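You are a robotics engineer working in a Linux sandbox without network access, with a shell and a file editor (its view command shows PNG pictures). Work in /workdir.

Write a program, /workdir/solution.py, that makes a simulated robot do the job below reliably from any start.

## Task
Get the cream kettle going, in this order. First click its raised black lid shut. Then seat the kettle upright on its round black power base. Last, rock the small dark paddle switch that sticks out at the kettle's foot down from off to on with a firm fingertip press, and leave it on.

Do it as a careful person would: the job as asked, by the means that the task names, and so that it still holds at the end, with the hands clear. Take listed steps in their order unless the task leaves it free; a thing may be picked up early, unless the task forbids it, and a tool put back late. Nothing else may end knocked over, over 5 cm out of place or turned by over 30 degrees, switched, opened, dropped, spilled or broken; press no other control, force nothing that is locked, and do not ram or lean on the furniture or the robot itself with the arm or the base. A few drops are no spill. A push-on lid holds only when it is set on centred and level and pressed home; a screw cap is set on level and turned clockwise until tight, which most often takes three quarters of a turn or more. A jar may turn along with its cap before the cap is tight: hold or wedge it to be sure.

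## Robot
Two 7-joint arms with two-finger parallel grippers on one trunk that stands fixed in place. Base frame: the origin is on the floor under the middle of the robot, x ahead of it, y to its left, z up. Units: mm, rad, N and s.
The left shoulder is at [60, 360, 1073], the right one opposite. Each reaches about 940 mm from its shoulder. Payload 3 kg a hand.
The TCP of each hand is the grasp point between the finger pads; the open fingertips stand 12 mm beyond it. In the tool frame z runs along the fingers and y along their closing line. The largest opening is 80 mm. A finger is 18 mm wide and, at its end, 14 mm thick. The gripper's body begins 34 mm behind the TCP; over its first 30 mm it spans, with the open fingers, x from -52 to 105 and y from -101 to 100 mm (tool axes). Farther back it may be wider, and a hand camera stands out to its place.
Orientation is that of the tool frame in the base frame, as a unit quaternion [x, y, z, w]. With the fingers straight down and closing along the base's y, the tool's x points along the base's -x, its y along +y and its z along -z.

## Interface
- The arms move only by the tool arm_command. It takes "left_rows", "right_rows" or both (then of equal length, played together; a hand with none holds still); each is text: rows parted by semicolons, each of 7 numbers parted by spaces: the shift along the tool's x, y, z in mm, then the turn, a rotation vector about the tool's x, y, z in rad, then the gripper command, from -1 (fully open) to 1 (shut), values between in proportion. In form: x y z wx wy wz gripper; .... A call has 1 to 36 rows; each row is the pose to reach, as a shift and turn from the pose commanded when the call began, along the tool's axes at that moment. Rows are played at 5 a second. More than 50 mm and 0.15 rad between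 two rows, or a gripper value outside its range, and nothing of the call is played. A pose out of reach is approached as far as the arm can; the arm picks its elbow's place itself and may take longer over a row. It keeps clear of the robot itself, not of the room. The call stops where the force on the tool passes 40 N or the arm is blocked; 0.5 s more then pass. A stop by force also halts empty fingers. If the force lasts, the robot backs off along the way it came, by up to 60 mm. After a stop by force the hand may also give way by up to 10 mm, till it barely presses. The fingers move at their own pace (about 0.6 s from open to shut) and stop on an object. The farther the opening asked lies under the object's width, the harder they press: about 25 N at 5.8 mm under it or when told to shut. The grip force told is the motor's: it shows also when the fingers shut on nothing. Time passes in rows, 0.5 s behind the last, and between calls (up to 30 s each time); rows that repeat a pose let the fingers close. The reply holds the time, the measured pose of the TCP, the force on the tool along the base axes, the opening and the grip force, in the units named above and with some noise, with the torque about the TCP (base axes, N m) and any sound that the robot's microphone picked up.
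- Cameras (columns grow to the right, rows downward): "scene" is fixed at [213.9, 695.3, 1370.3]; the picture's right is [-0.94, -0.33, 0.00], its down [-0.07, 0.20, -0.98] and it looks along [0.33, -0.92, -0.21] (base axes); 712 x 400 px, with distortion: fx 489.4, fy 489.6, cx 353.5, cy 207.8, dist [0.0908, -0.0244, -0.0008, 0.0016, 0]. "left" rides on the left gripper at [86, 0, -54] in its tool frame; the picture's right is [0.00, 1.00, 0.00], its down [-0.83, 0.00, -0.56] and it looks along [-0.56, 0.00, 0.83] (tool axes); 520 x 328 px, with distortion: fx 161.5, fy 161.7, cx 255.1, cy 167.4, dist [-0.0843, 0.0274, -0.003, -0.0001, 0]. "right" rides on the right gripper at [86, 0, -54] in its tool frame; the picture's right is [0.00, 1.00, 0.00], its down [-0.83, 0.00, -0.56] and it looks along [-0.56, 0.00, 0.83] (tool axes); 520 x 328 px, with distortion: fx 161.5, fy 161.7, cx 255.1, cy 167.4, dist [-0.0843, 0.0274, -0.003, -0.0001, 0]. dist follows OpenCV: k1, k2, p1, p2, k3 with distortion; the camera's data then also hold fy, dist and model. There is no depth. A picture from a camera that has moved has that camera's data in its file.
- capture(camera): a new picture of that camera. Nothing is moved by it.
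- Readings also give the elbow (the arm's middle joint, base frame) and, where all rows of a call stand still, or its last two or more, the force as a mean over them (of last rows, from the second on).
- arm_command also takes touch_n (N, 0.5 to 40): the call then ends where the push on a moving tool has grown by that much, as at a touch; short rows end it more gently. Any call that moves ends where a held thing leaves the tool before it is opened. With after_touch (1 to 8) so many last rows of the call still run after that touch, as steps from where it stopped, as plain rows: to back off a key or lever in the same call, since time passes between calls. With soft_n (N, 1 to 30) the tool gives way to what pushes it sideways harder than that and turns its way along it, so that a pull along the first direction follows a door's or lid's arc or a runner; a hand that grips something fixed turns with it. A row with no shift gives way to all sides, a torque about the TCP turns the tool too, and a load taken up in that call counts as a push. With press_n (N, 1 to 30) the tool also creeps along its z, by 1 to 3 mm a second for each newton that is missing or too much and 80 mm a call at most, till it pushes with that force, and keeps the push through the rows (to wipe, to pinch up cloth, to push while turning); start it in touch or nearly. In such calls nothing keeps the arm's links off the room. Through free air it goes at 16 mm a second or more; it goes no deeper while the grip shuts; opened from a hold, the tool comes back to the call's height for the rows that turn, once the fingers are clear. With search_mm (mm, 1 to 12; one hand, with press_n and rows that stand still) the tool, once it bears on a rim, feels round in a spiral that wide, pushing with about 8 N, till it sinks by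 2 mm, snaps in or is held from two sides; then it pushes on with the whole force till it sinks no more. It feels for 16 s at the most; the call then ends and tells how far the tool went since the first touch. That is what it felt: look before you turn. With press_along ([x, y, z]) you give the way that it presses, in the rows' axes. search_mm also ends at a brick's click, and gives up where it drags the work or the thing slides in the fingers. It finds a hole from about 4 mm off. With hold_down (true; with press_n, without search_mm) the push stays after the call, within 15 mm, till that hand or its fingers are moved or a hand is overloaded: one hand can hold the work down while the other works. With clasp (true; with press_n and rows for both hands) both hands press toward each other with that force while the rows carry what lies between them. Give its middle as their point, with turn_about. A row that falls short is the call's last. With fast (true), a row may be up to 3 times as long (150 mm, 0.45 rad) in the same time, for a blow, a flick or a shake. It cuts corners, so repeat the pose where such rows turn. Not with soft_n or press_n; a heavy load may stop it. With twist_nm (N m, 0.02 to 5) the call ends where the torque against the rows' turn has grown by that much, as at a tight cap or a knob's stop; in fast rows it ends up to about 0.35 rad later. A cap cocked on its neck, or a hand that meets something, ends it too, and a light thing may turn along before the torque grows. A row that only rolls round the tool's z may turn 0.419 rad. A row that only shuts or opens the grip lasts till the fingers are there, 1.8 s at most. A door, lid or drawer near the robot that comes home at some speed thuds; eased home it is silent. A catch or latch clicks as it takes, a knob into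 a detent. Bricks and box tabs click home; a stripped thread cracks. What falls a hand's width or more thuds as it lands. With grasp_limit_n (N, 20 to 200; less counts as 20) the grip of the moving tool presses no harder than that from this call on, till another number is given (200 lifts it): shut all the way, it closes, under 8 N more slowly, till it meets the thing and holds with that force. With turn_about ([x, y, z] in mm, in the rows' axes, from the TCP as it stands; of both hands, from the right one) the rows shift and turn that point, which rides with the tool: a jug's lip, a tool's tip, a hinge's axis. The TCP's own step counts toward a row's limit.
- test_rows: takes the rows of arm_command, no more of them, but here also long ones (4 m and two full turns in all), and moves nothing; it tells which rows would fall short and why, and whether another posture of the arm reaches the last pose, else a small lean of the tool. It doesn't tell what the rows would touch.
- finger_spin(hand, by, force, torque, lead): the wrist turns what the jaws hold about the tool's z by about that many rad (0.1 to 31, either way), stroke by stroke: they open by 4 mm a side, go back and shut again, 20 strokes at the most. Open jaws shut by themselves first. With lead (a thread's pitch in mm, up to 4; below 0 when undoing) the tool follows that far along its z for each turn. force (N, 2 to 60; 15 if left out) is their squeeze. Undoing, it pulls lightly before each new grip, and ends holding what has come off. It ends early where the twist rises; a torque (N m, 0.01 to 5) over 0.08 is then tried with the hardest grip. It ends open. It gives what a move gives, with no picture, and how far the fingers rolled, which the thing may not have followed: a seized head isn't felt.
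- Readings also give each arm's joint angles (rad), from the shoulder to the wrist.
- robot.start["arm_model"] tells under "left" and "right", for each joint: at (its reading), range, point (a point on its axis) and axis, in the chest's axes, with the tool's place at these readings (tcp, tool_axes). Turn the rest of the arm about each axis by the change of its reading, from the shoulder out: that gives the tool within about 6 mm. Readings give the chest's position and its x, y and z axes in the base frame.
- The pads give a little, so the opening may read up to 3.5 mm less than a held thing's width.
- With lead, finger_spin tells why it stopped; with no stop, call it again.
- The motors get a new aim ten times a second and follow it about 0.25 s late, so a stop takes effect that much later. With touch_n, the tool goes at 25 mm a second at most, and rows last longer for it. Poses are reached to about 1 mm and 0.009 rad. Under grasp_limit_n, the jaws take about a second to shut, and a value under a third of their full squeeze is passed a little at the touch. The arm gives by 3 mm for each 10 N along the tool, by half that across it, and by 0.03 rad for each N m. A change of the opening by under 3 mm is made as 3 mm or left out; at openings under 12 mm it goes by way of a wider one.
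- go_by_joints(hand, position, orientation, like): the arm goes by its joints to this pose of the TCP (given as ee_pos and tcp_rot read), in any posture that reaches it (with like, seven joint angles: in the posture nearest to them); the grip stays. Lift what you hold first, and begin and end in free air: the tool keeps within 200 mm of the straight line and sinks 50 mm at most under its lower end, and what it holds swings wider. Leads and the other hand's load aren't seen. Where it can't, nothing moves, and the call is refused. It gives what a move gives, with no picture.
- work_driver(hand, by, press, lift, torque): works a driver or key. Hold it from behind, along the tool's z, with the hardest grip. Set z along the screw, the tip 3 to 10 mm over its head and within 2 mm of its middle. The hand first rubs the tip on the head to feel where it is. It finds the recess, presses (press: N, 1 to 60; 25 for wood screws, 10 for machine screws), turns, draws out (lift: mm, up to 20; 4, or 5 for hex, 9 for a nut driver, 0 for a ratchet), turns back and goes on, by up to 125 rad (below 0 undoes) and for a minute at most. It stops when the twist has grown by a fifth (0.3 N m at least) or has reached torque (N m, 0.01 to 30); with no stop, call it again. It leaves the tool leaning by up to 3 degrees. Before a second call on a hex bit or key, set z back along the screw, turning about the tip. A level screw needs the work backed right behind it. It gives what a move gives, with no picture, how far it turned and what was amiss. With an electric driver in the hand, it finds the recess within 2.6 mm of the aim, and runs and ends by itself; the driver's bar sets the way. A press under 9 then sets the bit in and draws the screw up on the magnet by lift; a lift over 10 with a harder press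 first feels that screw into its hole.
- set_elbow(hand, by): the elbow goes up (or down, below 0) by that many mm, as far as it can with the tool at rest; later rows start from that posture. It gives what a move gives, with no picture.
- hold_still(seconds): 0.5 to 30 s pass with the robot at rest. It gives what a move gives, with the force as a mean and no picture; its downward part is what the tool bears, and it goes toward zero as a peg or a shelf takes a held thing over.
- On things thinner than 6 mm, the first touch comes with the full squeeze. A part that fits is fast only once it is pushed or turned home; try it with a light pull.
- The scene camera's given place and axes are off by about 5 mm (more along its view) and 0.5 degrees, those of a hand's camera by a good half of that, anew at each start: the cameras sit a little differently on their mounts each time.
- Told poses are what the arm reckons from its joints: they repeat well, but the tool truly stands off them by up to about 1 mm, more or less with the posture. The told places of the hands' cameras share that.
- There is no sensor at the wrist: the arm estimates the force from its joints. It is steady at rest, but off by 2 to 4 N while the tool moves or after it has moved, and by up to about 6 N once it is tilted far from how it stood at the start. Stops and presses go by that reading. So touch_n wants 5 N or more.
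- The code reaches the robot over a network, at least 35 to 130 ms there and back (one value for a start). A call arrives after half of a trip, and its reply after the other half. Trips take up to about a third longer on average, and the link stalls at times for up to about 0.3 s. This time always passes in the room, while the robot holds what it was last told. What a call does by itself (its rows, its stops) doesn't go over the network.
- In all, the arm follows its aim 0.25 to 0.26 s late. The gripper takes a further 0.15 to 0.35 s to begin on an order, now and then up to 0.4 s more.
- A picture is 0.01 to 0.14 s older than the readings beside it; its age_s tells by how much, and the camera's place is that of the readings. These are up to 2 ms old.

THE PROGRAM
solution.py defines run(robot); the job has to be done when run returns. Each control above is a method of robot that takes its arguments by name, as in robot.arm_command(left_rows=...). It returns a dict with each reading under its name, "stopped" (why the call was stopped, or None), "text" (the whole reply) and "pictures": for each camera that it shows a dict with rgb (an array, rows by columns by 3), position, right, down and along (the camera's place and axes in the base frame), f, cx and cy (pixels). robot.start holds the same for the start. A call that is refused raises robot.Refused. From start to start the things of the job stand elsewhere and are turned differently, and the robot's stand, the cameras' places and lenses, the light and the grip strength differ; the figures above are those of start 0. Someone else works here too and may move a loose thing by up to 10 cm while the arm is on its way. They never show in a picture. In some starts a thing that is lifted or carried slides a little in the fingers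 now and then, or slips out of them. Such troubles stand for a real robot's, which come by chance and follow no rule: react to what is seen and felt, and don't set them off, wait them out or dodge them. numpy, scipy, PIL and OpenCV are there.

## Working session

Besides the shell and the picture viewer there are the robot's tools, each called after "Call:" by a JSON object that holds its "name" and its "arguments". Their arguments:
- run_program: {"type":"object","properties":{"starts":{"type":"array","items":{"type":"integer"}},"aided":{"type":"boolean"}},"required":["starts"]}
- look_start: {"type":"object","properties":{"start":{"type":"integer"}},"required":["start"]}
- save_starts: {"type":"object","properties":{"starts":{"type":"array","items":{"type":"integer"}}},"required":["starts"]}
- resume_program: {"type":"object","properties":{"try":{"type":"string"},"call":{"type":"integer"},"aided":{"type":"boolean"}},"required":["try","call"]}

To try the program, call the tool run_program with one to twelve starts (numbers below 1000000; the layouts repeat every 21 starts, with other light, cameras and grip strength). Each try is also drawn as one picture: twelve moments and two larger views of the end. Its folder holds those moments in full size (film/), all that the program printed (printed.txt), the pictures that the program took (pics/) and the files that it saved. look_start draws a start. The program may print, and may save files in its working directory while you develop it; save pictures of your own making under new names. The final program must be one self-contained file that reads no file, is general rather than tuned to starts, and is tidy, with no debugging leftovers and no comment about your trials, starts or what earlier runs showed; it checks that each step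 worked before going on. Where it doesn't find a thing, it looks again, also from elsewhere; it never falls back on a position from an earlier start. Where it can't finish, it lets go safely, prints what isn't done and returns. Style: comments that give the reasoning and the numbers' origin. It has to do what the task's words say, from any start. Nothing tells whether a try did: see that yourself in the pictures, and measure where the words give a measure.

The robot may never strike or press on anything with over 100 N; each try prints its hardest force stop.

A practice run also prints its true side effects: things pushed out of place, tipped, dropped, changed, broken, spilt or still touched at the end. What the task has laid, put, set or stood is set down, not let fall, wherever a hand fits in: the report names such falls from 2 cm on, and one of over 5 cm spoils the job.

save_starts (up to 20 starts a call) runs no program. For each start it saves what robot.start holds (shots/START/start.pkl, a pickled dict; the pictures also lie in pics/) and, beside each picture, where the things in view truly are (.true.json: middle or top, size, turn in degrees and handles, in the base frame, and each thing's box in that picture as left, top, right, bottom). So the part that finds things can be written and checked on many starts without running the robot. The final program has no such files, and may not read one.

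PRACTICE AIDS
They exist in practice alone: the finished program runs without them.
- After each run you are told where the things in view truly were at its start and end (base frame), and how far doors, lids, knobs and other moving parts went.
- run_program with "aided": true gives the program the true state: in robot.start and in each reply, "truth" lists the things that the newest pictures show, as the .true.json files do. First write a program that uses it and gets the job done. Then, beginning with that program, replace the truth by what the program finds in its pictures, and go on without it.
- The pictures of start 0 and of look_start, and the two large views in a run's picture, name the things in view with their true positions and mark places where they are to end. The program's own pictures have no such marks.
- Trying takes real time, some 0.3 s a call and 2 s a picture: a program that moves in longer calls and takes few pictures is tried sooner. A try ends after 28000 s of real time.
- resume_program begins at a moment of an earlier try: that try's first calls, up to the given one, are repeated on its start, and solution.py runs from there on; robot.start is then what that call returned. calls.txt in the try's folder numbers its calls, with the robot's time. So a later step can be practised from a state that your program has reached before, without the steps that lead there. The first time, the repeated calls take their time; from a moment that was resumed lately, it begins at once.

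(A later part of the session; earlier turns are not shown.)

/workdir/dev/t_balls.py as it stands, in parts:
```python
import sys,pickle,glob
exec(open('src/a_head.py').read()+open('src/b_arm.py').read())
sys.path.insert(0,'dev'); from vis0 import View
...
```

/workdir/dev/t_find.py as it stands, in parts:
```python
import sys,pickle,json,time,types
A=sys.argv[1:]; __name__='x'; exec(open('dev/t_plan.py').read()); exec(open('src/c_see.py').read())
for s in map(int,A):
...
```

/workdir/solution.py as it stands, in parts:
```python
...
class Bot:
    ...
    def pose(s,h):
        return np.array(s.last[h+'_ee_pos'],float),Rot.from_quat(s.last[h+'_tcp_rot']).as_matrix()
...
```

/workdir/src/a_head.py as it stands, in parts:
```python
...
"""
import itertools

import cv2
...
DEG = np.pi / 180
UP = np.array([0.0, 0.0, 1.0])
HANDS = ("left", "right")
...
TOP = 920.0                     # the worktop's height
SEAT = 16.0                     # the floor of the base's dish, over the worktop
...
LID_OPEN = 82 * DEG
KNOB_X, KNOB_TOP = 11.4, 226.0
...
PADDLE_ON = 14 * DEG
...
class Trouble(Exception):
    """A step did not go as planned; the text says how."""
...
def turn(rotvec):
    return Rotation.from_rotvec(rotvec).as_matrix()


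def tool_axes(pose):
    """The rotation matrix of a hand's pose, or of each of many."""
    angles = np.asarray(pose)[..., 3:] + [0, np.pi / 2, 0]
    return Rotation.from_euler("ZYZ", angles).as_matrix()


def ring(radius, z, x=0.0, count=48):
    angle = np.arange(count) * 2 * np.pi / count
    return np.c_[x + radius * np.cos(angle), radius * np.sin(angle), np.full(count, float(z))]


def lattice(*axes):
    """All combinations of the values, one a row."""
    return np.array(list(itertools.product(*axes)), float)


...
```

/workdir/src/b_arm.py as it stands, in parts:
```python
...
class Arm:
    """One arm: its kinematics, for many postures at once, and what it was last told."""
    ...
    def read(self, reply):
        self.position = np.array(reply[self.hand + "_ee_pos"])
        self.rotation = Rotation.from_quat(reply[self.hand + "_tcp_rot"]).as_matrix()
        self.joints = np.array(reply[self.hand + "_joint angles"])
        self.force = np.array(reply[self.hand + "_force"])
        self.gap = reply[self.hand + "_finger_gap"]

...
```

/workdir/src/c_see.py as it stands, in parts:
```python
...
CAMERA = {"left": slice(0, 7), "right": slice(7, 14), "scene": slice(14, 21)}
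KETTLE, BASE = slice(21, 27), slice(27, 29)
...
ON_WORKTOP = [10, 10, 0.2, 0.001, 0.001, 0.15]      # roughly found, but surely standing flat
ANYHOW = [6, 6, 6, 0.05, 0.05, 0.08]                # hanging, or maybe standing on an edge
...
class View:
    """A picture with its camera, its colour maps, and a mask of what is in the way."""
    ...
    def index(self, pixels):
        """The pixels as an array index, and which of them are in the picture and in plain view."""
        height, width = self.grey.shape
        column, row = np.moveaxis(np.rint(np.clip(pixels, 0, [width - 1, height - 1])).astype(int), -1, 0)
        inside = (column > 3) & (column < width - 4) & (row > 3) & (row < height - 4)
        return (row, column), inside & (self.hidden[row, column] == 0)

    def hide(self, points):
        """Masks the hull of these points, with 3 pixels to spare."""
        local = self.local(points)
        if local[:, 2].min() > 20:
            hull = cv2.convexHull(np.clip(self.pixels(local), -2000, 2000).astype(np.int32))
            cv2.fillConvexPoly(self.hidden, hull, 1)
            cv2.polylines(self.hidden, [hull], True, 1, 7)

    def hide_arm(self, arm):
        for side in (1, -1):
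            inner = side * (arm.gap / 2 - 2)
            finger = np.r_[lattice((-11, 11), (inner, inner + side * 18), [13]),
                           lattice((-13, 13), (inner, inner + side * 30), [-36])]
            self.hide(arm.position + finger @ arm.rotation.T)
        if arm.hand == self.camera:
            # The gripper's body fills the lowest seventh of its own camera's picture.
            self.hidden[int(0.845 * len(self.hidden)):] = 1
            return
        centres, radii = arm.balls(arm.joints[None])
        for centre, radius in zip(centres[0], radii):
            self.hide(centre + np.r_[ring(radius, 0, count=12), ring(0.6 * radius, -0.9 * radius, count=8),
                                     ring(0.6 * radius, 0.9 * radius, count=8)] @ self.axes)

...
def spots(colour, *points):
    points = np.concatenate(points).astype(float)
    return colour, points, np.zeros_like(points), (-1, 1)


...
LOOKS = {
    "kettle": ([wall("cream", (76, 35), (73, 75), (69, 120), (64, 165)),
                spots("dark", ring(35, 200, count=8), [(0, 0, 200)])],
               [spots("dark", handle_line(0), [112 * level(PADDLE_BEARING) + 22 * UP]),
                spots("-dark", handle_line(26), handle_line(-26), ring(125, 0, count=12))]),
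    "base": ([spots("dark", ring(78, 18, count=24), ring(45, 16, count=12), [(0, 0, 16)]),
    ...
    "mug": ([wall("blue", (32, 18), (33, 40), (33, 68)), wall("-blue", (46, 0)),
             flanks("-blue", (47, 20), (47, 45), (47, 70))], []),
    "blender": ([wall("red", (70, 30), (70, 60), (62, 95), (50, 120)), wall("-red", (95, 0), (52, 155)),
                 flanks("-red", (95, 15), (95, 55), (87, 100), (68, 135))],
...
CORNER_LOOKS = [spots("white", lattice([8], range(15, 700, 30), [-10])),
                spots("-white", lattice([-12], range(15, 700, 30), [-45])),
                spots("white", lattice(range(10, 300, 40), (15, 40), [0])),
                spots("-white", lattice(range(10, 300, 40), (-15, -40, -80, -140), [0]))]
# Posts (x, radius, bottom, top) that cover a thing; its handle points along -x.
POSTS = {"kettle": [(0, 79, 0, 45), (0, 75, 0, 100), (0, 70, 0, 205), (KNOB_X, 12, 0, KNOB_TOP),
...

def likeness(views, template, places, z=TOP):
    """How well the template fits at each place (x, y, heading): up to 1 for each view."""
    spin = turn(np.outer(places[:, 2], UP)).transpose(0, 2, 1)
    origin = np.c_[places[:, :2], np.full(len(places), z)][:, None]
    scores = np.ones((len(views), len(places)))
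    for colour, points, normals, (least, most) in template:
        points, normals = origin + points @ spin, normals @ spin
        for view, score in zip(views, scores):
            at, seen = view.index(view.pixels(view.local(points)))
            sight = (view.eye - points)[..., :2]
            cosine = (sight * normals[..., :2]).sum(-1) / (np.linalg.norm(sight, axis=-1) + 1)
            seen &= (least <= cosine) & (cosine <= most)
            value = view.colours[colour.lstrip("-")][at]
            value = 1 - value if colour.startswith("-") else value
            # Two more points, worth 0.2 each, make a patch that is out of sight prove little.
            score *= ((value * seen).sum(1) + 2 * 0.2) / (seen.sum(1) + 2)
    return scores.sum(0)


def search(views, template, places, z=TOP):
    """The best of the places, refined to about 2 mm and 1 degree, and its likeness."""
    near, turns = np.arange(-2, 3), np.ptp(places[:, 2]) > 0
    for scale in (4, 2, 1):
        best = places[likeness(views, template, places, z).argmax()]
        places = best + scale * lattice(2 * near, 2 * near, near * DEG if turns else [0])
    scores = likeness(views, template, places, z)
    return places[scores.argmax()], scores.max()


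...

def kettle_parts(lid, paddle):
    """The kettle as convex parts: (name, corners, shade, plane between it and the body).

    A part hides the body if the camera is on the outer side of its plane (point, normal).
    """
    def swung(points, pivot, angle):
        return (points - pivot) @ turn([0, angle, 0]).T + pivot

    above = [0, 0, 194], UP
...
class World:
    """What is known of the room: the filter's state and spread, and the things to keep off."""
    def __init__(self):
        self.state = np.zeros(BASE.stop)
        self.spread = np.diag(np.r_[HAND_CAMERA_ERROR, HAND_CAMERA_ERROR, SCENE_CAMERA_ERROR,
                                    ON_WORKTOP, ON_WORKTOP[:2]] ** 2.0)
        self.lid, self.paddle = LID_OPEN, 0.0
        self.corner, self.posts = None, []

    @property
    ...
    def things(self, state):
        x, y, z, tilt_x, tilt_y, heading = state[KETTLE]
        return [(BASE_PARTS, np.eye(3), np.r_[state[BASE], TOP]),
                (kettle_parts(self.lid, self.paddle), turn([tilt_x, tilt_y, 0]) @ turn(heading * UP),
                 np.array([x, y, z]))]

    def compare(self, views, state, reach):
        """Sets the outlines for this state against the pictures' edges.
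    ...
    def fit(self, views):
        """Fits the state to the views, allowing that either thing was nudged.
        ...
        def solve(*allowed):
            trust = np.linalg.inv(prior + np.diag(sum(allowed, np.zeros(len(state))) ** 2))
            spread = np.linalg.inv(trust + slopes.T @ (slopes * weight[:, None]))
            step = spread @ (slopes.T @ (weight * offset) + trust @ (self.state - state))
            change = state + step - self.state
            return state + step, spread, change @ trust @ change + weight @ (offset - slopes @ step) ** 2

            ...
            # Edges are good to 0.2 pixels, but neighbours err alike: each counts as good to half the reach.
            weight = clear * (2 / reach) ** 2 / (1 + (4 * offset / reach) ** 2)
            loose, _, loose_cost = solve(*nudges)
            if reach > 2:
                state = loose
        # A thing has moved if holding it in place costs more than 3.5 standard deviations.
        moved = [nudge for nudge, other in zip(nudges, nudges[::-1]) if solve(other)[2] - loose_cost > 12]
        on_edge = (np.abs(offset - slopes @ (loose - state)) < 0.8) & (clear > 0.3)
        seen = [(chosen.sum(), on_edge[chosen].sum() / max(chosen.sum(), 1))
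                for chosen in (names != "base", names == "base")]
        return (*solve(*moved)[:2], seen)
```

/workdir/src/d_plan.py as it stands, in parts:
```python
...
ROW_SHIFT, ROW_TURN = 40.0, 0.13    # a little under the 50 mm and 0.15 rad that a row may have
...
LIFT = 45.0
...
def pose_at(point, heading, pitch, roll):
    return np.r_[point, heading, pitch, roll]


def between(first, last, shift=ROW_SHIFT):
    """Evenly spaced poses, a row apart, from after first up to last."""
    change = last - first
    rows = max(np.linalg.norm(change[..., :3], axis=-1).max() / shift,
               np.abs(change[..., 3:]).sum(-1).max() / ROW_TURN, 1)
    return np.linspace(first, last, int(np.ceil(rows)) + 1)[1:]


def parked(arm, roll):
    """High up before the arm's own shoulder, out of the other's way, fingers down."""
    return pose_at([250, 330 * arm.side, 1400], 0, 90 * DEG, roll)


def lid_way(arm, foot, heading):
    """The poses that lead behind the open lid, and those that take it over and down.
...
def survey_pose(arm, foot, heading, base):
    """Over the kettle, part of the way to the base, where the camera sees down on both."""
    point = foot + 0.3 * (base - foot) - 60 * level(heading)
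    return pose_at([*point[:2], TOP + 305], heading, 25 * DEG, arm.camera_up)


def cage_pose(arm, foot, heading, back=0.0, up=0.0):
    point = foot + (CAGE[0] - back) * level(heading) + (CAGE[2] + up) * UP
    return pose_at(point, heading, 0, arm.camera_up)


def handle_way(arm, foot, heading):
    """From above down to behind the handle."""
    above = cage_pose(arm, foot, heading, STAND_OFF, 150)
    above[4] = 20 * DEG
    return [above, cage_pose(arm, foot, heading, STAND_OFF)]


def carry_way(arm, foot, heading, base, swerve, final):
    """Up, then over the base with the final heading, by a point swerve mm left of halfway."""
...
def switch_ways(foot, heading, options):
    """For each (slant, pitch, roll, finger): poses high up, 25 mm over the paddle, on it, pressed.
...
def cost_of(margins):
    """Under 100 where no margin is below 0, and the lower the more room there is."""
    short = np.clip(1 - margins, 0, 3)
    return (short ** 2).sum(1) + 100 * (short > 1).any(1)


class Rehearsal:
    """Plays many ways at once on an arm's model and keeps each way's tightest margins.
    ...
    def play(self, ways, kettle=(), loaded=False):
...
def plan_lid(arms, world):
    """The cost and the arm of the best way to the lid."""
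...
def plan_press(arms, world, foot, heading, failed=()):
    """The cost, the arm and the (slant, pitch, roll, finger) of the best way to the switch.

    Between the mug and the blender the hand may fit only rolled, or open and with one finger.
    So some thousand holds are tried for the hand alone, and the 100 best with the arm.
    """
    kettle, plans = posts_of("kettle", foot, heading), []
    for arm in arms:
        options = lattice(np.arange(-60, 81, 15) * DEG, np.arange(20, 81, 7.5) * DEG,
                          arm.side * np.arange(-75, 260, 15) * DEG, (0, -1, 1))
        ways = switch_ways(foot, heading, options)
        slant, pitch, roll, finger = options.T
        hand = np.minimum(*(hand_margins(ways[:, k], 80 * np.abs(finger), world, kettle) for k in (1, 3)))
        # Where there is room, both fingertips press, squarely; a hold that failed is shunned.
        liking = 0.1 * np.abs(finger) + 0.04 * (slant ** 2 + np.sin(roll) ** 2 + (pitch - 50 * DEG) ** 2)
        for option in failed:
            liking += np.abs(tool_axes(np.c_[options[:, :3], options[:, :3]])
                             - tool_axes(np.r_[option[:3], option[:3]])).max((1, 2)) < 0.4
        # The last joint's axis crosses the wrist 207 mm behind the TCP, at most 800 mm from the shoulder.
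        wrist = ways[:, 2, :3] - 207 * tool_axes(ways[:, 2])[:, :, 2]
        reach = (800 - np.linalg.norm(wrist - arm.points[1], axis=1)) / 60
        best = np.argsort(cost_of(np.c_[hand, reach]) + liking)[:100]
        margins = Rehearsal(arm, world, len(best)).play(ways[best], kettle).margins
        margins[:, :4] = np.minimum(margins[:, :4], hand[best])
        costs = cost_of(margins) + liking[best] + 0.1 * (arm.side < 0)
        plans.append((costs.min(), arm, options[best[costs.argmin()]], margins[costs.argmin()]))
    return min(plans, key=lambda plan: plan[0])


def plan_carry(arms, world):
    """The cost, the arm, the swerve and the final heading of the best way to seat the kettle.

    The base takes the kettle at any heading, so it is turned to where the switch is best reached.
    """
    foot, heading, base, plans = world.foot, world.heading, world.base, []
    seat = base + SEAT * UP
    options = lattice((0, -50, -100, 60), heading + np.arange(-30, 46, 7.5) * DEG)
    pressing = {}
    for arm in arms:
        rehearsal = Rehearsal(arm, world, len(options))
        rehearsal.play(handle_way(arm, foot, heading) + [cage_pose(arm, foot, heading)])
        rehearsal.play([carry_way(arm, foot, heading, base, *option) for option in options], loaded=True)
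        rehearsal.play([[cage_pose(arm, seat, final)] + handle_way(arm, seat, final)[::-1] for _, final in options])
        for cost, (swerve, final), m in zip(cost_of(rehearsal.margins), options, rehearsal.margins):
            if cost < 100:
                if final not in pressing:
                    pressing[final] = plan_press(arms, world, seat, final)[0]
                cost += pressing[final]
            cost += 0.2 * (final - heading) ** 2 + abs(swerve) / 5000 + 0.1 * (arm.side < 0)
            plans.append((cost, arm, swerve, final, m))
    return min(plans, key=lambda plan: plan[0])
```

```bash
cd /workdir && python3 - <<'E'
s=open('src/a_head.py').read()
s=s.replace("import itertools\n","import copy\nimport itertools\n")
open('src/a_head.py','w').write(s)

s=open('src/c_see.py').read()
s=s.replace('''    def hide_arm(self, arm):''','''    def without(self, posts):
        """A copy of the view in which these upright posts are masked too."""
        view = copy.copy(self)
        view.hidden = self.hidden.copy()
        for x, y, radius, bottom, top in posts:
            view.hide(np.r_[ring(radius, bottom, count=16), ring(radius, top, count=16)] + [x, y, 0])
        return view

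    def hide_arm(self, arm):''')
s=s.replace("(47, 70))], []),",'''(47, 70))],
            [spots("blue", lattice((-54, -63), [0], (28, 40, 52, 64)))]),''')
a=s.index('# Posts (x'); b=s.index('def likeness')
s=s[:a]+'''# Upright posts (x, y, radius, bottom, top) that cover a thing, its body first, its handle toward -x.
POSTS = {"kettle": [(0, 0, 79, 0, 45), (0, 0, 75, 0, 100), (0, 0, 70, 0, 205), (KNOB_X, 0, 12, 0, KNOB_TOP),
                    (-80, 0, 13, 25, 192), (-102, 0, 13, 25, 192), (-124, 0, 13, 35, 180)],
         "open lid": [(-60, y, 30, 195, 318) for y in (-30, 0, 30)],
         "mug": [(0, 0, 39, 0, 89), (-55, 0, 17, 0, 80)],
         "blender": [(0, 0, 88, 0, 105), (0, 0, 74, 0, 385), (-100, 0, 20, 205, 355), (0, 90, 25, 50, 115)],
         "fridge handle": [(-120, -160, 12, -300, 220)]}


def posts_of(thing, foot, heading):
    """The thing's posts in the base frame."""
    return [(*(foot + turn(heading * UP) @ [x, y, 0])[:2], radius, foot[2] + bottom, foot[2] + top)
            for x, y, radius, bottom, top in POSTS[thing]]


'''+s[b:]
s=s.replace("def likeness(views, template, places, z=TOP):","def likeness(views, template, places):").replace("np.full(len(places), z)][:, None]","np.full(len(places), TOP)][:, None]")
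a=s.index('def search'); b=s.index('def kettle_parts')
s=s[:a]+'''def search(views, template, places):
    """The best of the places, refined to 2 mm and 1 degree where they vary, and its likeness."""
    near = np.arange(-2, 3)
    steps = np.unique(lattice(2 * near, 2 * near, near * DEG) * (np.ptp(places, axis=0) > 0), axis=0)
    for scale in (4, 2, 1, 0):
        scores = likeness(views, template, places)
        best = places[scores.argmax()]
        places = best + scale * steps
    return best, scores.max()


NEAR_ARMS = lattice(range(300, 1150, 22), range(-450, 950, 22), [0])
HEADINGS = np.arange(-180, 180, 10) * DEG


'''+s[b:]
s=s.replace('''        self.corner, self.posts = None, []
''','''        self.lost = {"kettle", "base"}
        self.corner, self.others = None, {}

    @property
    def posts(self):
        return [post for posts in self.others.values() for post in posts]

    @property
    def kettle_posts(self):
        names = ["kettle", "open lid"] if self.lid else ["kettle"]
        return [post for name in names for post in posts_of(name, self.foot, self.heading)]
''')
a=s.index("        seen = [(chosen.sum()")
s=s[:a]+'''        # Under 25 points in view say nothing, for or against.
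        shares = {thing: on_edge[chosen].mean() if chosen.sum() >= 25 else None
                  for thing, chosen in (("kettle", names != "base"), ("base", names == "base"))}
        self.dbg = ((names != "base").sum(), (names == "base").sum(), len(moved))  #DEV
        return (*solve(*moved)[:2], shares)

    def seek(self, views, thing):
        """Searches all the worktop for the kettle or the base, and puts it at the best place."""
        if thing == "base":
            place, _ = search([view.without(self.kettle_posts) for view in views], LOOKS["base"][0], NEAR_ARMS)
            self.place(BASE, place[:2], ON_WORKTOP[:2])
            return
        round_part, telltale = LOOKS["kettle"]
        place, _ = search(views, round_part, NEAR_ARMS)
        place, _ = search(views, round_part + telltale, place + lattice((-14, 0, 14), (-14, 0, 14), HEADINGS))
        on_base = "base" not in self.lost and np.hypot(*(place[:2] - self.base[:2])) < 160
        self.place(KETTLE, [*place[:2], TOP + SEAT * on_base, 0, 0, place[2]], ANYHOW if on_base else ON_WORKTOP)

    def update(self, views):
        """Takes in new views; what isn't where it was is sought anew.

        Of an outline in its true place some 90 % lies on edges, elsewhere under 35 %.
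        """
        views = [view.without(self.posts) for view in views]
        state, spread, shares = self.fit(views)
        doubted = [thing for thing, share in shares.items()
                   if thing in self.lost or (share is not None and share < 0.6)]
        if doubted:
            trial = copy.deepcopy(self)
            for thing in doubted:
                trial.seek(views, thing)
            found = trial.fit(views)
            if self.lost or sum((found[2][thing] or 0) - shares[thing] for thing in doubted) > 0.1:
                state, spread, shares = found
            self.lost = {thing for thing in doubted if (shares[thing] or 0) < 0.5}
        print('      see', [v.camera for v in views], {k: v and round(v, 2) for k, v in shares.items()}, self.dbg, doubted)  #DEV
        if self.lost:
            raise Trouble("the %s can't be seen" % " and the ".join(sorted(self.lost)))
        self.state, self.spread = state, spread

    def note_others(self, views):
        """Finds the mug and the blender, and at first the worktop's corner, for the fridge beside it."""
        views = [view.without(self.kettle_posts) for view in views]
        for view in views:
            view.mount = self.state[CAMERA[view.camera]]
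        for thing in ("mug", "blender"):
            round_part, telltale = LOOKS[thing]
            place, score = search(views, round_part, NEAR_ARMS)
            # A thing in plain view scores 0.4 to 0.8 for each view, and bare worktop 0.03.
            if score > 0.35:
                foot = np.r_[place[:2], TOP]
                beside = [view.without(posts_of(thing, foot, 0)[:1]) for view in views]
                turned, _ = search(beside, telltale, place + lattice([0], [0], HEADINGS))
                self.others[thing] = posts_of(thing, foot, turned[2])
            print('      other', thing, place[:2], round(score, 2), score > 0.35 and round(turned[2] / DEG))  #DEV
        if self.corner is None:
            # The corner is sought before and to the right of the kettle, which stands on the worktop.
            places = lattice(range(-400, -50, 25), range(-600, -70, 25), np.arange(-60, 61, 7.5) * DEG)
            places[:, :2] = (turn(np.outer(places[:, 2], UP))[:, :2, :2] @ places[:, :2, None])[..., 0] + self.foot[:2]
            self.corner, _ = search(views, CORNER_LOOKS, places)
            self.others["fridge handle"] = posts_of("fridge handle", np.r_[self.corner[:2], TOP], self.corner[2])
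            print('      corner', self.corner)  #DEV

    def agreement(self, views, part, angle):
        """The share of the lid's or the paddle's outline that lies on edges if it stands at this angle."""
        supposed = copy.copy(self)
        setattr(supposed, part, angle)
        names, offset, clear, _ = supposed.compare([view.without(self.posts) for view in views], self.state, 2)
        on_edge = ((np.abs(offset) < 1) & (clear > 0.3))[names == part]
        print('      agree', part, round(angle / DEG), on_edge.sum(), len(on_edge))  #DEV
        return on_edge.sum() / (len(on_edge) + 3)


'''
open('src/c_see.py','w').write(s)

s=open('src/d_plan.py').read()
s=s.replace('''        plans.append((costs.min(), arm, options[best[costs.argmin()]], margins[costs.argmin()]))
''','''        plans.append((costs.min(), arm, options[best[costs.argmin()]]))
        if costs.min() < 0.1:
            break
''')
a=s.index('def plan_carry')
s=s[:a]+'''def plan_carry(arms, world):
    """The cost, the arm, the swerve and the final heading of the best way to seat the kettle.

    The base takes the kettle at any heading, so it is turned to where the switch is best reached.
    """
    foot, heading, base, carries = world.foot, world.heading, world.base, []
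    seat = base + SEAT * UP
    options = lattice((0, -50, -100, 60), heading + np.arange(-30, 46, 7.5) * DEG)
    for arm in arms:
        rehearsal = Rehearsal(arm, world, len(options))
        rehearsal.play(handle_way(arm, foot, heading) + [cage_pose(arm, foot, heading)])
        rehearsal.play([carry_way(arm, foot, heading, base, *option) for option in options], loaded=True)
        rehearsal.play([[cage_pose(arm, seat, final)] + handle_way(arm, seat, final)[::-1] for _, final in options])
        liking = 0.2 * (options[:, 1] - heading) ** 2 + np.abs(options[:, 0]) / 5000 + 0.1 * (arm.side < 0)
        carries += [(cost, arm, *option) for cost, option in zip(cost_of(rehearsal.margins) + liking, options)]
    carries.sort(key=lambda carry: carry[0])
    best, tried = (np.inf, *carries[0][1:]), set()
    for cost, arm, swerve, final in carries:
        if cost < min(best[0] - 0.05, 100) and final not in tried:
            tried.add(final)
            total = cost + plan_press(arms, world, seat, final)[0]
            if total < best[0]:
                best = total, arm, swerve, final
    return best


'''
open('src/d_plan.py','w').write(s)
E
cat > src/e_job.py <<'E'
# ---------------------------------------------------------------- the job

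GUARD = 12.0        # N; well over the 2 to 6 N by which the force reading errs
WEIGHT = 14.0       # N; the kettle with its water
# High and near the robot, where nothing stands, and apart so that each sees past something else.
LOOKOUTS = [(480, 120, 1400), (400, 320, 1420), (380, 20, 1440)]


class Job:
    def __init__(self, robot):
        self.robot = robot
        self.arms = [Arm(robot.start, hand) for hand in HANDS]
        self.world = World()
        self.clicked = False
        self.seated = False
        self.way_back = []          # while the kettle hangs in a hand: the poses back to where it stood
        self.working = self.arms[0]
        self.failed_holds = []

    # Moving and looking

    def move(self, arm, way, shift=ROW_SHIFT, grip=None, **options):
        """Takes the hand through the poses; tells whether it got there without being stopped."""
        arm.grip = arm.grip if grip is None else grip
        poses = np.concatenate([between(a, b, shift) for a, b in zip([arm.pose, *way], way)])
        for first in range(0, len(poses), 36):
            part, (place, axes) = poses[first:first + 36], arm.told
            rows = np.c_[(part[:, :3] - place) @ axes, Rotation.from_matrix(axes.T @ tool_axes(part)).as_rotvec(),
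                         np.full(len(part), arm.grip)]
            text = ";".join(" ".join("%.4f" % value for value in row) for row in rows)
            reply = self.robot.arm_command(**{arm.hand + "_rows": text}, **options)
            self.clicked |= "click" in reply["text"]
            for each in self.arms:
                each.read(reply)
            arm.pose = part[-1].copy()
            if reply["stopped"]:
                lag = np.linalg.norm(part[:, :3] - arm.position, axis=1)
                lag += 100 * np.linalg.norm(tool_axes(part) - arm.rotation, axis=(1, 2))
                arm.pose = np.r_[arm.position, part[lag.argmin(), 3:]]
            # Rows count from the pose last commanded.  A load bends the hand away from that,
            # but a free hand that is 2 mm or 0.02 rad off shows that the count was lost.
            arm.told = arm.pose[:3], tool_axes(arm.pose)
            miss = np.linalg.norm(arm.position - arm.told[0]), np.linalg.norm(arm.rotation - arm.told[1])
            print('  move', arm.hand, reply['time'], arm.position, arm.pose[3:] / DEG, 'miss %.1f %.3f' % miss, 'F', arm.force, 'gap', arm.gap, reply['stopped'], [l for l in reply['text'].split('\n') if not l.startswith(('time', 'left', 'right', 'chest'))])  #DEV
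            if not self.way_back and (miss[0] > 2 or miss[1] > 0.02 * np.sqrt(2)):
                arm.told = arm.position, arm.rotation
                if not reply["stopped"] and miss[0] > 15:
                    arm.pose[:3] = arm.position
                    return False
            if reply["stopped"]:
                return False
        return True

    def go(self, arm, way, **options):
        """A move that nothing should stop."""
        if not self.move(arm, way, **options):
            raise Trouble("the %s hand was stopped on its way" % arm.hand)

    def look(self, *cameras):
        pictures = {camera: self.robot.capture(camera=camera)["pictures"][camera] for camera in cameras}
        views = [View(camera, picture, self.arms, self.world.state) for camera, picture in pictures.items()]
        self.world.update(views)
        self.robot.note(self.world)  #DEV
        return views

    def take(self, arm):
        """Makes this arm the working one and parks the other."""
        other = self.arms[arm.side > 0]
        goal = parked(other, other.pose[5])
        if np.linalg.norm(other.pose - goal) > 5:
            self.go(other, [goal])
        self.working = arm

    def close_in(self, arm, aim):
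        """Looks, and goes on to aim(), a pose that depends on the kettle, till that no longer changes."""
        for _ in range(4):
            self.look(arm.hand, "scene")
            goal = aim()
            off = np.linalg.norm(goal[:3] - arm.pose[:3]) + 100 * abs(goal[3] - arm.pose[3])
            if off > 25:
                break
            if off > 0.7:
                self.go(arm, [goal], touch_n=GUARD)
            if off < 4:
                return
        raise Trouble("the kettle has been moved")

    def get_clear(self):
        """Puts the kettle back if it hangs in the hand, and leads the hand out the way it came."""
        arm = self.working
        if self.way_back:
            self.move(arm, self.way_back, shift=15)
            self.set_down(arm, np.r_[self.picked_from])
        if arm.way_out:
            way, arm.way_out = arm.way_out, []
            self.go(arm, way)

    # The steps

    def look_round(self):
        """Finds the things, from where the hands are or else from other places."""
        left = self.arms[0]
        for lookout in [None] + LOOKOUTS:
            if lookout:
                self.take(left)
                self.go(left, [pose_at(lookout, 0, 85 * DEG, left.pose[5])])
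            try:
                views = self.look(*CAMERA)
            except Trouble as trouble:
                print("Looking from elsewhere, as %s." % trouble)
                continue
            self.world.note_others(views)
            return
        raise Trouble("the kettle and its base were not both found")

    def shut_lid(self):
        world = self.world
        cost, arm = plan_lid(self.arms, world)
        if cost >= 100:
            raise Trouble("there is no free way to the lid")
        self.take(arm)
        approach, _ = lid_way(arm, world.foot, world.heading)
        self.go(arm, approach[:2], grip=1)
        self.close_in(arm, lambda: lid_way(arm, world.foot, world.heading)[0][1])
        approach, _ = lid_way(arm, world.foot, world.heading)
        arm.way_out = [approach[1]]
        self.go(arm, approach[2:])
        self.close_in(arm, lambda: lid_way(arm, world.foot, world.heading)[0][2])
        # From about 55 degrees on the lid falls by itself.  A press on the knob makes sure of the catch.
        _, arc = lid_way(arm, world.foot, world.heading)
        self.clicked = False
        self.move(arm, arc, shift=12, touch_n=GUARD)
        touched = not self.move(arm, [arc[-1] - [0, 0, 27, 0, 0, 0]], shift=3, touch_n=8)
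        # With the fingers on the shut lid's knob the TCP is 14 mm above it.
        home = touched and abs(arm.position[2] - world.foot[2] - KNOB_TOP - 14) < 6
        arm.way_out = [np.r_[arm.pose[:2], TOP + 310, arm.pose[3:]]]
        self.get_clear()
        views = self.survey(arm, lid=0.0)
        if world.agreement(views, "lid", LID_OPEN) > world.agreement(views, "lid", 0.0) or not (home or self.clicked):
            world.lid = LID_OPEN
            raise Trouble("the lid did not click shut")

    def survey(self, arm, lid):
        """A close look down on the kettle, the base and what stands round them."""
        world = self.world
        self.go(arm, [survey_pose(arm, world.foot, world.heading, world.base)], grip=-1)
        world.lid = lid
        views = self.look(*CAMERA)
        world.note_others(views)
        return views

    def seat_kettle(self):
        world = self.world
        cost, arm, swerve, final = plan_carry(self.arms, world)
        print('carry plan', cost, arm.hand, swerve, final / DEG)  #DEV
        if cost >= 100:
            raise Trouble("there is no free way to carry the kettle")
        if arm is not self.working:
            self.take(arm)
            self.survey(arm, lid=0.0)
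        self.pick_up(arm)
        for stage in range(3):
            self.carry(arm, carry_way(arm, self.picked_from, self.picked_heading, world.base, swerve, final)[stage])
        # The hand bends under the load and the kettle sits differently in it each time: aim by eye.
        for _ in range(4):
            off = (world.base - world.foot) * [1, 1, 0]
            if np.linalg.norm(off) < 0.7:
                break
            self.carry(arm, arm.pose + np.r_[off, 0, 0, 0])
        self.set_down(arm, world.base + SEAT * UP)
        self.look(arm.hand, "scene")
        # On the rim it would stand 3 mm higher and lean by 3 degrees.
        off = world.foot - world.base - SEAT * UP
        print('seated?', off, world.tilt / DEG)  #DEV
        self.seated = np.hypot(*off[:2]) < 5 and abs(off[2]) < 2.5 and world.tilt < 1.3 * DEG
        self.get_clear()
        if not self.seated:
            raise Trouble("the kettle does not sit home on its base")

    def pick_up(self, arm):
        world = self.world
        way = handle_way(arm, world.foot, world.heading)
        self.go(arm, way[:1], grip=-1)
        self.close_in(arm, lambda: handle_way(arm, world.foot, world.heading)[0])
        way = handle_way(arm, world.foot, world.heading)
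        arm.way_out = way[:1]
        self.go(arm, way[1:])
        self.close_in(arm, lambda: handle_way(arm, world.foot, world.heading)[1])
        arm.way_out = handle_way(arm, world.foot, world.heading)[::-1]
        self.go(arm, [cage_pose(arm, world.foot, world.heading)], shift=15, touch_n=GUARD)
        self.close_in(arm, lambda: cage_pose(arm, world.foot, world.heading))
        # Step by step, so that the fingers centre the bar gently.  Behind it they can shut fully.
        caged = all(self.move(arm, [arm.pose], grip=grip) for grip in (0.2, 0.4, 0.6, 0.8, 1.0)) and arm.gap < 4
        if not caged:
            self.move(arm, [arm.pose], grip=-1)
            raise Trouble("the fingers did not shut behind the handle")
        self.picked_from, self.picked_heading, self.unloaded = world.foot, world.heading, arm.force[2]
        self.hold = arm.rotation.T @ (world.foot - 8 * UP - arm.position)
        self.way_back = [cage_pose(arm, world.foot * [1, 1, 0] + TOP * UP, world.heading, up=LIFT)]

    def carry(self, arm, goal):
        """Takes the hanging kettle on to the goal, and sees how it hangs there."""
        world = self.world
        rise = goal[2] - arm.pose[2] > 20
        arrived = self.move(arm, [goal, goal, goal], shift=5 if rise else 15)
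        foot = arm.position + arm.rotation @ self.hold
        world.place(KETTLE, [*foot, 0, 0, arm.pose[3]], ANYHOW)
        if self.unloaded - arm.force[2] < WEIGHT / 2:
            self.let_go(arm, foot * [1, 1, 0] + TOP * UP)
            raise Trouble("the kettle does not hang in the hand")
        if not arrived:
            raise Trouble("the kettle met something on its way")
        self.way_back.insert(0, goal)
        self.look(arm.hand, "scene")
        self.hold = arm.rotation.T @ (world.foot - arm.position)

    def set_down(self, arm, place):
        """Lowers the kettle till it stands, and lets go.

        After its foot touches, the hand goes 8 mm on, by which the bar slid when it was lifted.
        """
        foot = arm.position + arm.rotation @ self.hold
        lower = arm.pose - [0, 0, foot[2] - place[2] + 8 + 3, 0, 0, 0]
        self.move(arm, [lower, lower], shift=4, touch_n=WEIGHT + 8)
        self.let_go(arm, np.r_[foot[:2], place[2]])

    def let_go(self, arm, foot):
        """Opens the hand and draws it back from the kettle, which stands about at foot."""
        self.way_back = []
        self.world.place(KETTLE, [*foot, 0, 0, arm.pose[3]], ANYHOW)
        self.move(arm, [arm.pose], grip=-1)
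        above, behind = handle_way(arm, foot, arm.pose[3])
        arm.way_out = [above]
        self.go(arm, [behind], shift=20)

    def switch_on(self):
        world = self.world
        cost, arm, hold = plan_press(self.arms, world, world.foot, world.heading, self.failed_holds)
        print('press plan', cost, arm.hand, hold[:3] / DEG, hold[3])  #DEV
        if cost >= 100:
            raise Trouble("there is no free way to the switch")
        self.take(arm)

        def way():
            return switch_ways(world.foot, world.heading, hold[None])[0]

        self.go(arm, way()[:1], grip=-1 if hold[3] else 1)
        world.note_others(self.look(*CAMERA))
        self.failed_holds.append(hold)
        high, over, on, pressed = way()
        arm.way_out = [high]
        self.go(arm, [(high + over) / 2])
        self.go(arm, [over], touch_n=GUARD)
        self.close_in(arm, lambda: way()[1])
        high, over, on, pressed = way()
        arm.way_out = [over, high]
        self.clicked = False
        self.move(arm, [on + [0, 0, 6, 0, 0, 0], pressed - [0, 0, 6, 0, 0, 0]], shift=2, touch_n=GUARD)
        print('depth', on[2] - arm.position[2])  #DEV
        self.go(arm, [over + 0.15 * (high - over)])
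        arm.way_out = [high]
        world.paddle = PADDLE_ON
        views = self.look(arm.hand, "scene")
        on, off = (world.agreement(views, "paddle", angle) for angle in (PADDLE_ON, 0.0))
        self.get_clear()
        if on - off < (-0.15 if self.clicked else 0.3):
            world.paddle = 0.0
            raise Trouble("the switch did not stay on")

    def left_to_do(self):
        steps = [(self.world.lid, self.shut_lid, "the lid is not shut"),
                 (not self.seated, self.seat_kettle, "the kettle is not on its base"),
                 (not self.world.paddle, self.switch_on, "the switch is not on")]
        return [(step, text) for undone, step, text in steps if undone]


def run(robot):
    job = Job(robot)
    for _ in range(8):
        try:
            job.get_clear()
            job.look_round()
            while job.left_to_do():
                job.left_to_do()[0][0]()
            print("The lid is shut, the kettle is on its base and the switch is on.")
            return
        except (Trouble, robot.Refused) as trouble:
            print("Trouble: %s." % trouble)
    try:
        job.get_clear()
    except (Trouble, robot.Refused) as trouble:
        print("Trouble: %s." % trouble)
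    print("Not done: %s." % ", ".join(text for _, text in job.left_to_do()))
E
cat > dev/wrap.py <<'E'


# ---- development wrapper
import pickle, builtins, traceback, time as _time
np.set_printoptions(precision=1, suppress=True, linewidth=200)
_run = run
def print(*a, **k):
    with open('dev.txt', 'a') as f: builtins.print(*a, file=f, **k)
    if a and str(a[0]).startswith(('Trouble', 'Not done', 'The lid', 'Looking', 'seated', 'Traceback')): builtins.print(*a, **k)
class _Rec:
    def __init__(s, r): s.r = r; s.start = r.start; s.Refused = r.Refused; s.log = [('start', {}, r.start)]; s.T = {}
    def call(s, n, k):
        rep = getattr(s.r, n)(**k); s.log.append((n, k, rep))
        for t in rep.get('truth', []): s.T[t['name'] + ('2' if t['name'] == 'kettle base' and 'top' not in t else '')] = t
        return rep
    def __getattr__(s, n): return lambda **k: s.call(n, k)
    def note(s, w):
        m = '      est foot %s hd %.1f tilt %s base %s' % (w.foot, w.heading / DEG, w.state[KETTLE][3:5] / DEG, w.base[:2])
        if 'kettle' in s.T and 'kettle base' in s.T:
            k = s.T['kettle']; _, R, p = w.things(w.state)[1]
            m += ' | ERR K %s yaw %.1f (tilt %s) B %s sw %s lid %s' % (p + R @ [-31.3, 0, 98] - k['centre'], (w.heading / DEG - k['yaw'] + 360) % 360 - 180, k['tilt'], w.base[:2] - s.T['kettle base']['top'][:2], s.T.get('kettle switch', {}).get('now'), s.T.get('kettle lid', {}).get('now'))
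        print(m)
def run(robot):
    r = _Rec(robot); t0 = _time.process_time()
    try: _run(r)
    except Exception: print(traceback.format_exc())
    print('cpu', _time.process_time() - t0)
    if not getattr(robot, 'replay', 0): pickle.dump(r.log, open('log.pkl', 'wb'))
E
cat > build.py <<'E'
import sys
s=''.join(open('src/'+f).read() for f in ('a_head.py','b_arm.py','c_see.py','d_plan.py','e_job.py'))
if sys.argv[1:]==['final']: s=''.join(l for l in s.splitlines(True) if '#DEV' not in l)
else: s+=open('dev/wrap.py').read()
open('solution.py','w').write(s); compile(s,'solution.py','exec'); print(len(s.splitlines()),'lines')
E
python3 build.py
```

```text
1177 lines
```

Call:
{"name": "run_program", "arguments": {"starts": [1,3], "aided": true}}

```text
start 1: the program ran to its end; ended at 109 s after 64 calls; force stops 0; side effects: none; picture: runs/010_start1/film.png
truly, at the start (base frame, mm): kettle lid middle [577.0, -21.0, 1176.0], turned to 81.8 degrees (shut 0.0, open 82.0); kettle middle [599.0, -20.0, 1018.0], turned -180.0 degrees; kettle base top [841.0, -9.0, 937.0], turned 134.0 degrees; kettle switch middle [575.0, 77.0, 942.0], turned to 0.0 degrees (shut 0.0, open 14.0)
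truly, at the end (base frame, mm): kettle lid middle [840.0, -10.0, 1135.0], turned to -0.0 degrees (shut 0.0, open 82.0); kettle middle [812.0, -10.0, 1034.0], turned -179.0 degrees; kettle switch middle [788.0, 86.0, 949.0], turned to 14.0 degrees (shut 0.0, open 14.0); blender lid middle [850.0, 450.0, 1282.0], turned -90.0 degrees; blender jug middle [850.0, 425.0, 1173.0], turned -90.0 degrees; tea mug middle [646.0, 233.0, 964.0], turned -105.0 degrees; kettle base middle [841.0, -9.0, 931.0], turned -26.0 degrees; blender speed dial middle [757.0, 450.0, 1005.0], turned to 0.0 degrees (shut 0.0, open 120.0); fridge door middle [491.0, -619.0, 1262.0], turned to 0.0 degrees (shut 0.0, open 112.0); blender middle [850.0, 450.0, 995.0], turned -90.0 degrees; kettle base cord middle [1038.0, 2.0, 938.0]
truly, parts that move: kettle lid turns from 0 (shut) to 82 (open) degrees: 81.8 at the start, -0 to 81.8 on the way, -0 at the end; kettle switch turns from 0 (shut) to 14 (open) degrees: 0 at the start, 0 to 14 on the way, 14 at the end; fridge door turns from 0 (shut) to 112 (open) degrees: 0 at the start, 0 to 0 on the way, 0 at the end; candle drawer slides from 0 (shut) to 457 (open) mm: 0 at the start, 0 to 0 on the way, 0 at the end; blender speed dial turns from 0 (shut) to 120 (open) degrees: 0 at the start, 0 to 0 on the way, 0 at the end; kitchen window right handle turns from 0 (shut) to 90 (open) degrees: 0 at the start, 0 to 0 on the way, 0 at the end
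seated? [ 2.6 -0.7 -0.3] 0.3775434364119938
The lid is shut, the kettle is on its base and the switch is on.

start 3: the program ran to its end; ended at 165 s after 84 calls; force stops 0; side effects: blender dial was changed; picture: runs/010_start3/film.png
truly, at the start (base frame, mm): kettle lid middle [627.0, -71.0, 1176.0], turned to 81.8 degrees (shut 0.0, open 82.0); kettle middle [649.0, -70.0, 1018.0], turned -180.0 degrees; kettle base top [884.0, 167.0, 937.0], turned 41.0 degrees; kettle switch middle [625.0, 27.0, 942.0], turned to 0.0 degrees (shut 0.0, open 14.0)
truly, at the end (base frame, mm): kettle lid middle [883.0, 166.0, 1135.0], turned to -0.0 degrees (shut 0.0, open 82.0); kettle middle [857.0, 156.0, 1034.0], turned -158.0 degrees; kettle switch middle [800.0, 236.0, 949.0], turned to 14.0 degrees (shut 0.0, open 14.0); blender lid middle [900.0, 400.0, 1282.0], turned -90.0 degrees; blender jug middle [900.0, 375.0, 1173.0], turned -90.0 degrees; blender speed dial middle [807.0, 400.0, 1005.0], turned to 26.9 degrees (shut 0.0, open 120.0); tea mug middle [696.0, 183.0, 964.0], turned -105.0 degrees; blender middle [900.0, 400.0, 995.0], turned -90.0 degrees; kettle base middle [884.0, 167.0, 931.0], turned -119.0 degrees
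truly, parts that move: kettle lid turns from 0 (shut) to 82 (open) degrees: 81.8 at the start, -0 to 81.8 on the way, -0 at the end; kettle switch turns from 0 (shut) to 14 (open) degrees: 0 at the start, 0 to 14 on the way, 14 at the end; candle drawer slides from 0 (shut) to 457 (open) mm: 0 at the start, 0 to 0 on the way, 0 at the end; blender speed dial turns from 0 (shut) to 120 (open) degrees: 0 at the start, 0 to 35.6 on the way, 26.9 at the end; blender drive turns from 0 (shut) to 180 (open) degrees: -0 at the start, -0 to -0 on the way, 0 at the end
seated? [ 1.9  1.1 -0.1] 0.49149263964385853
Trouble: the switch did not stay on.
The lid is shut, the kettle is on its base and the switch is on.
```

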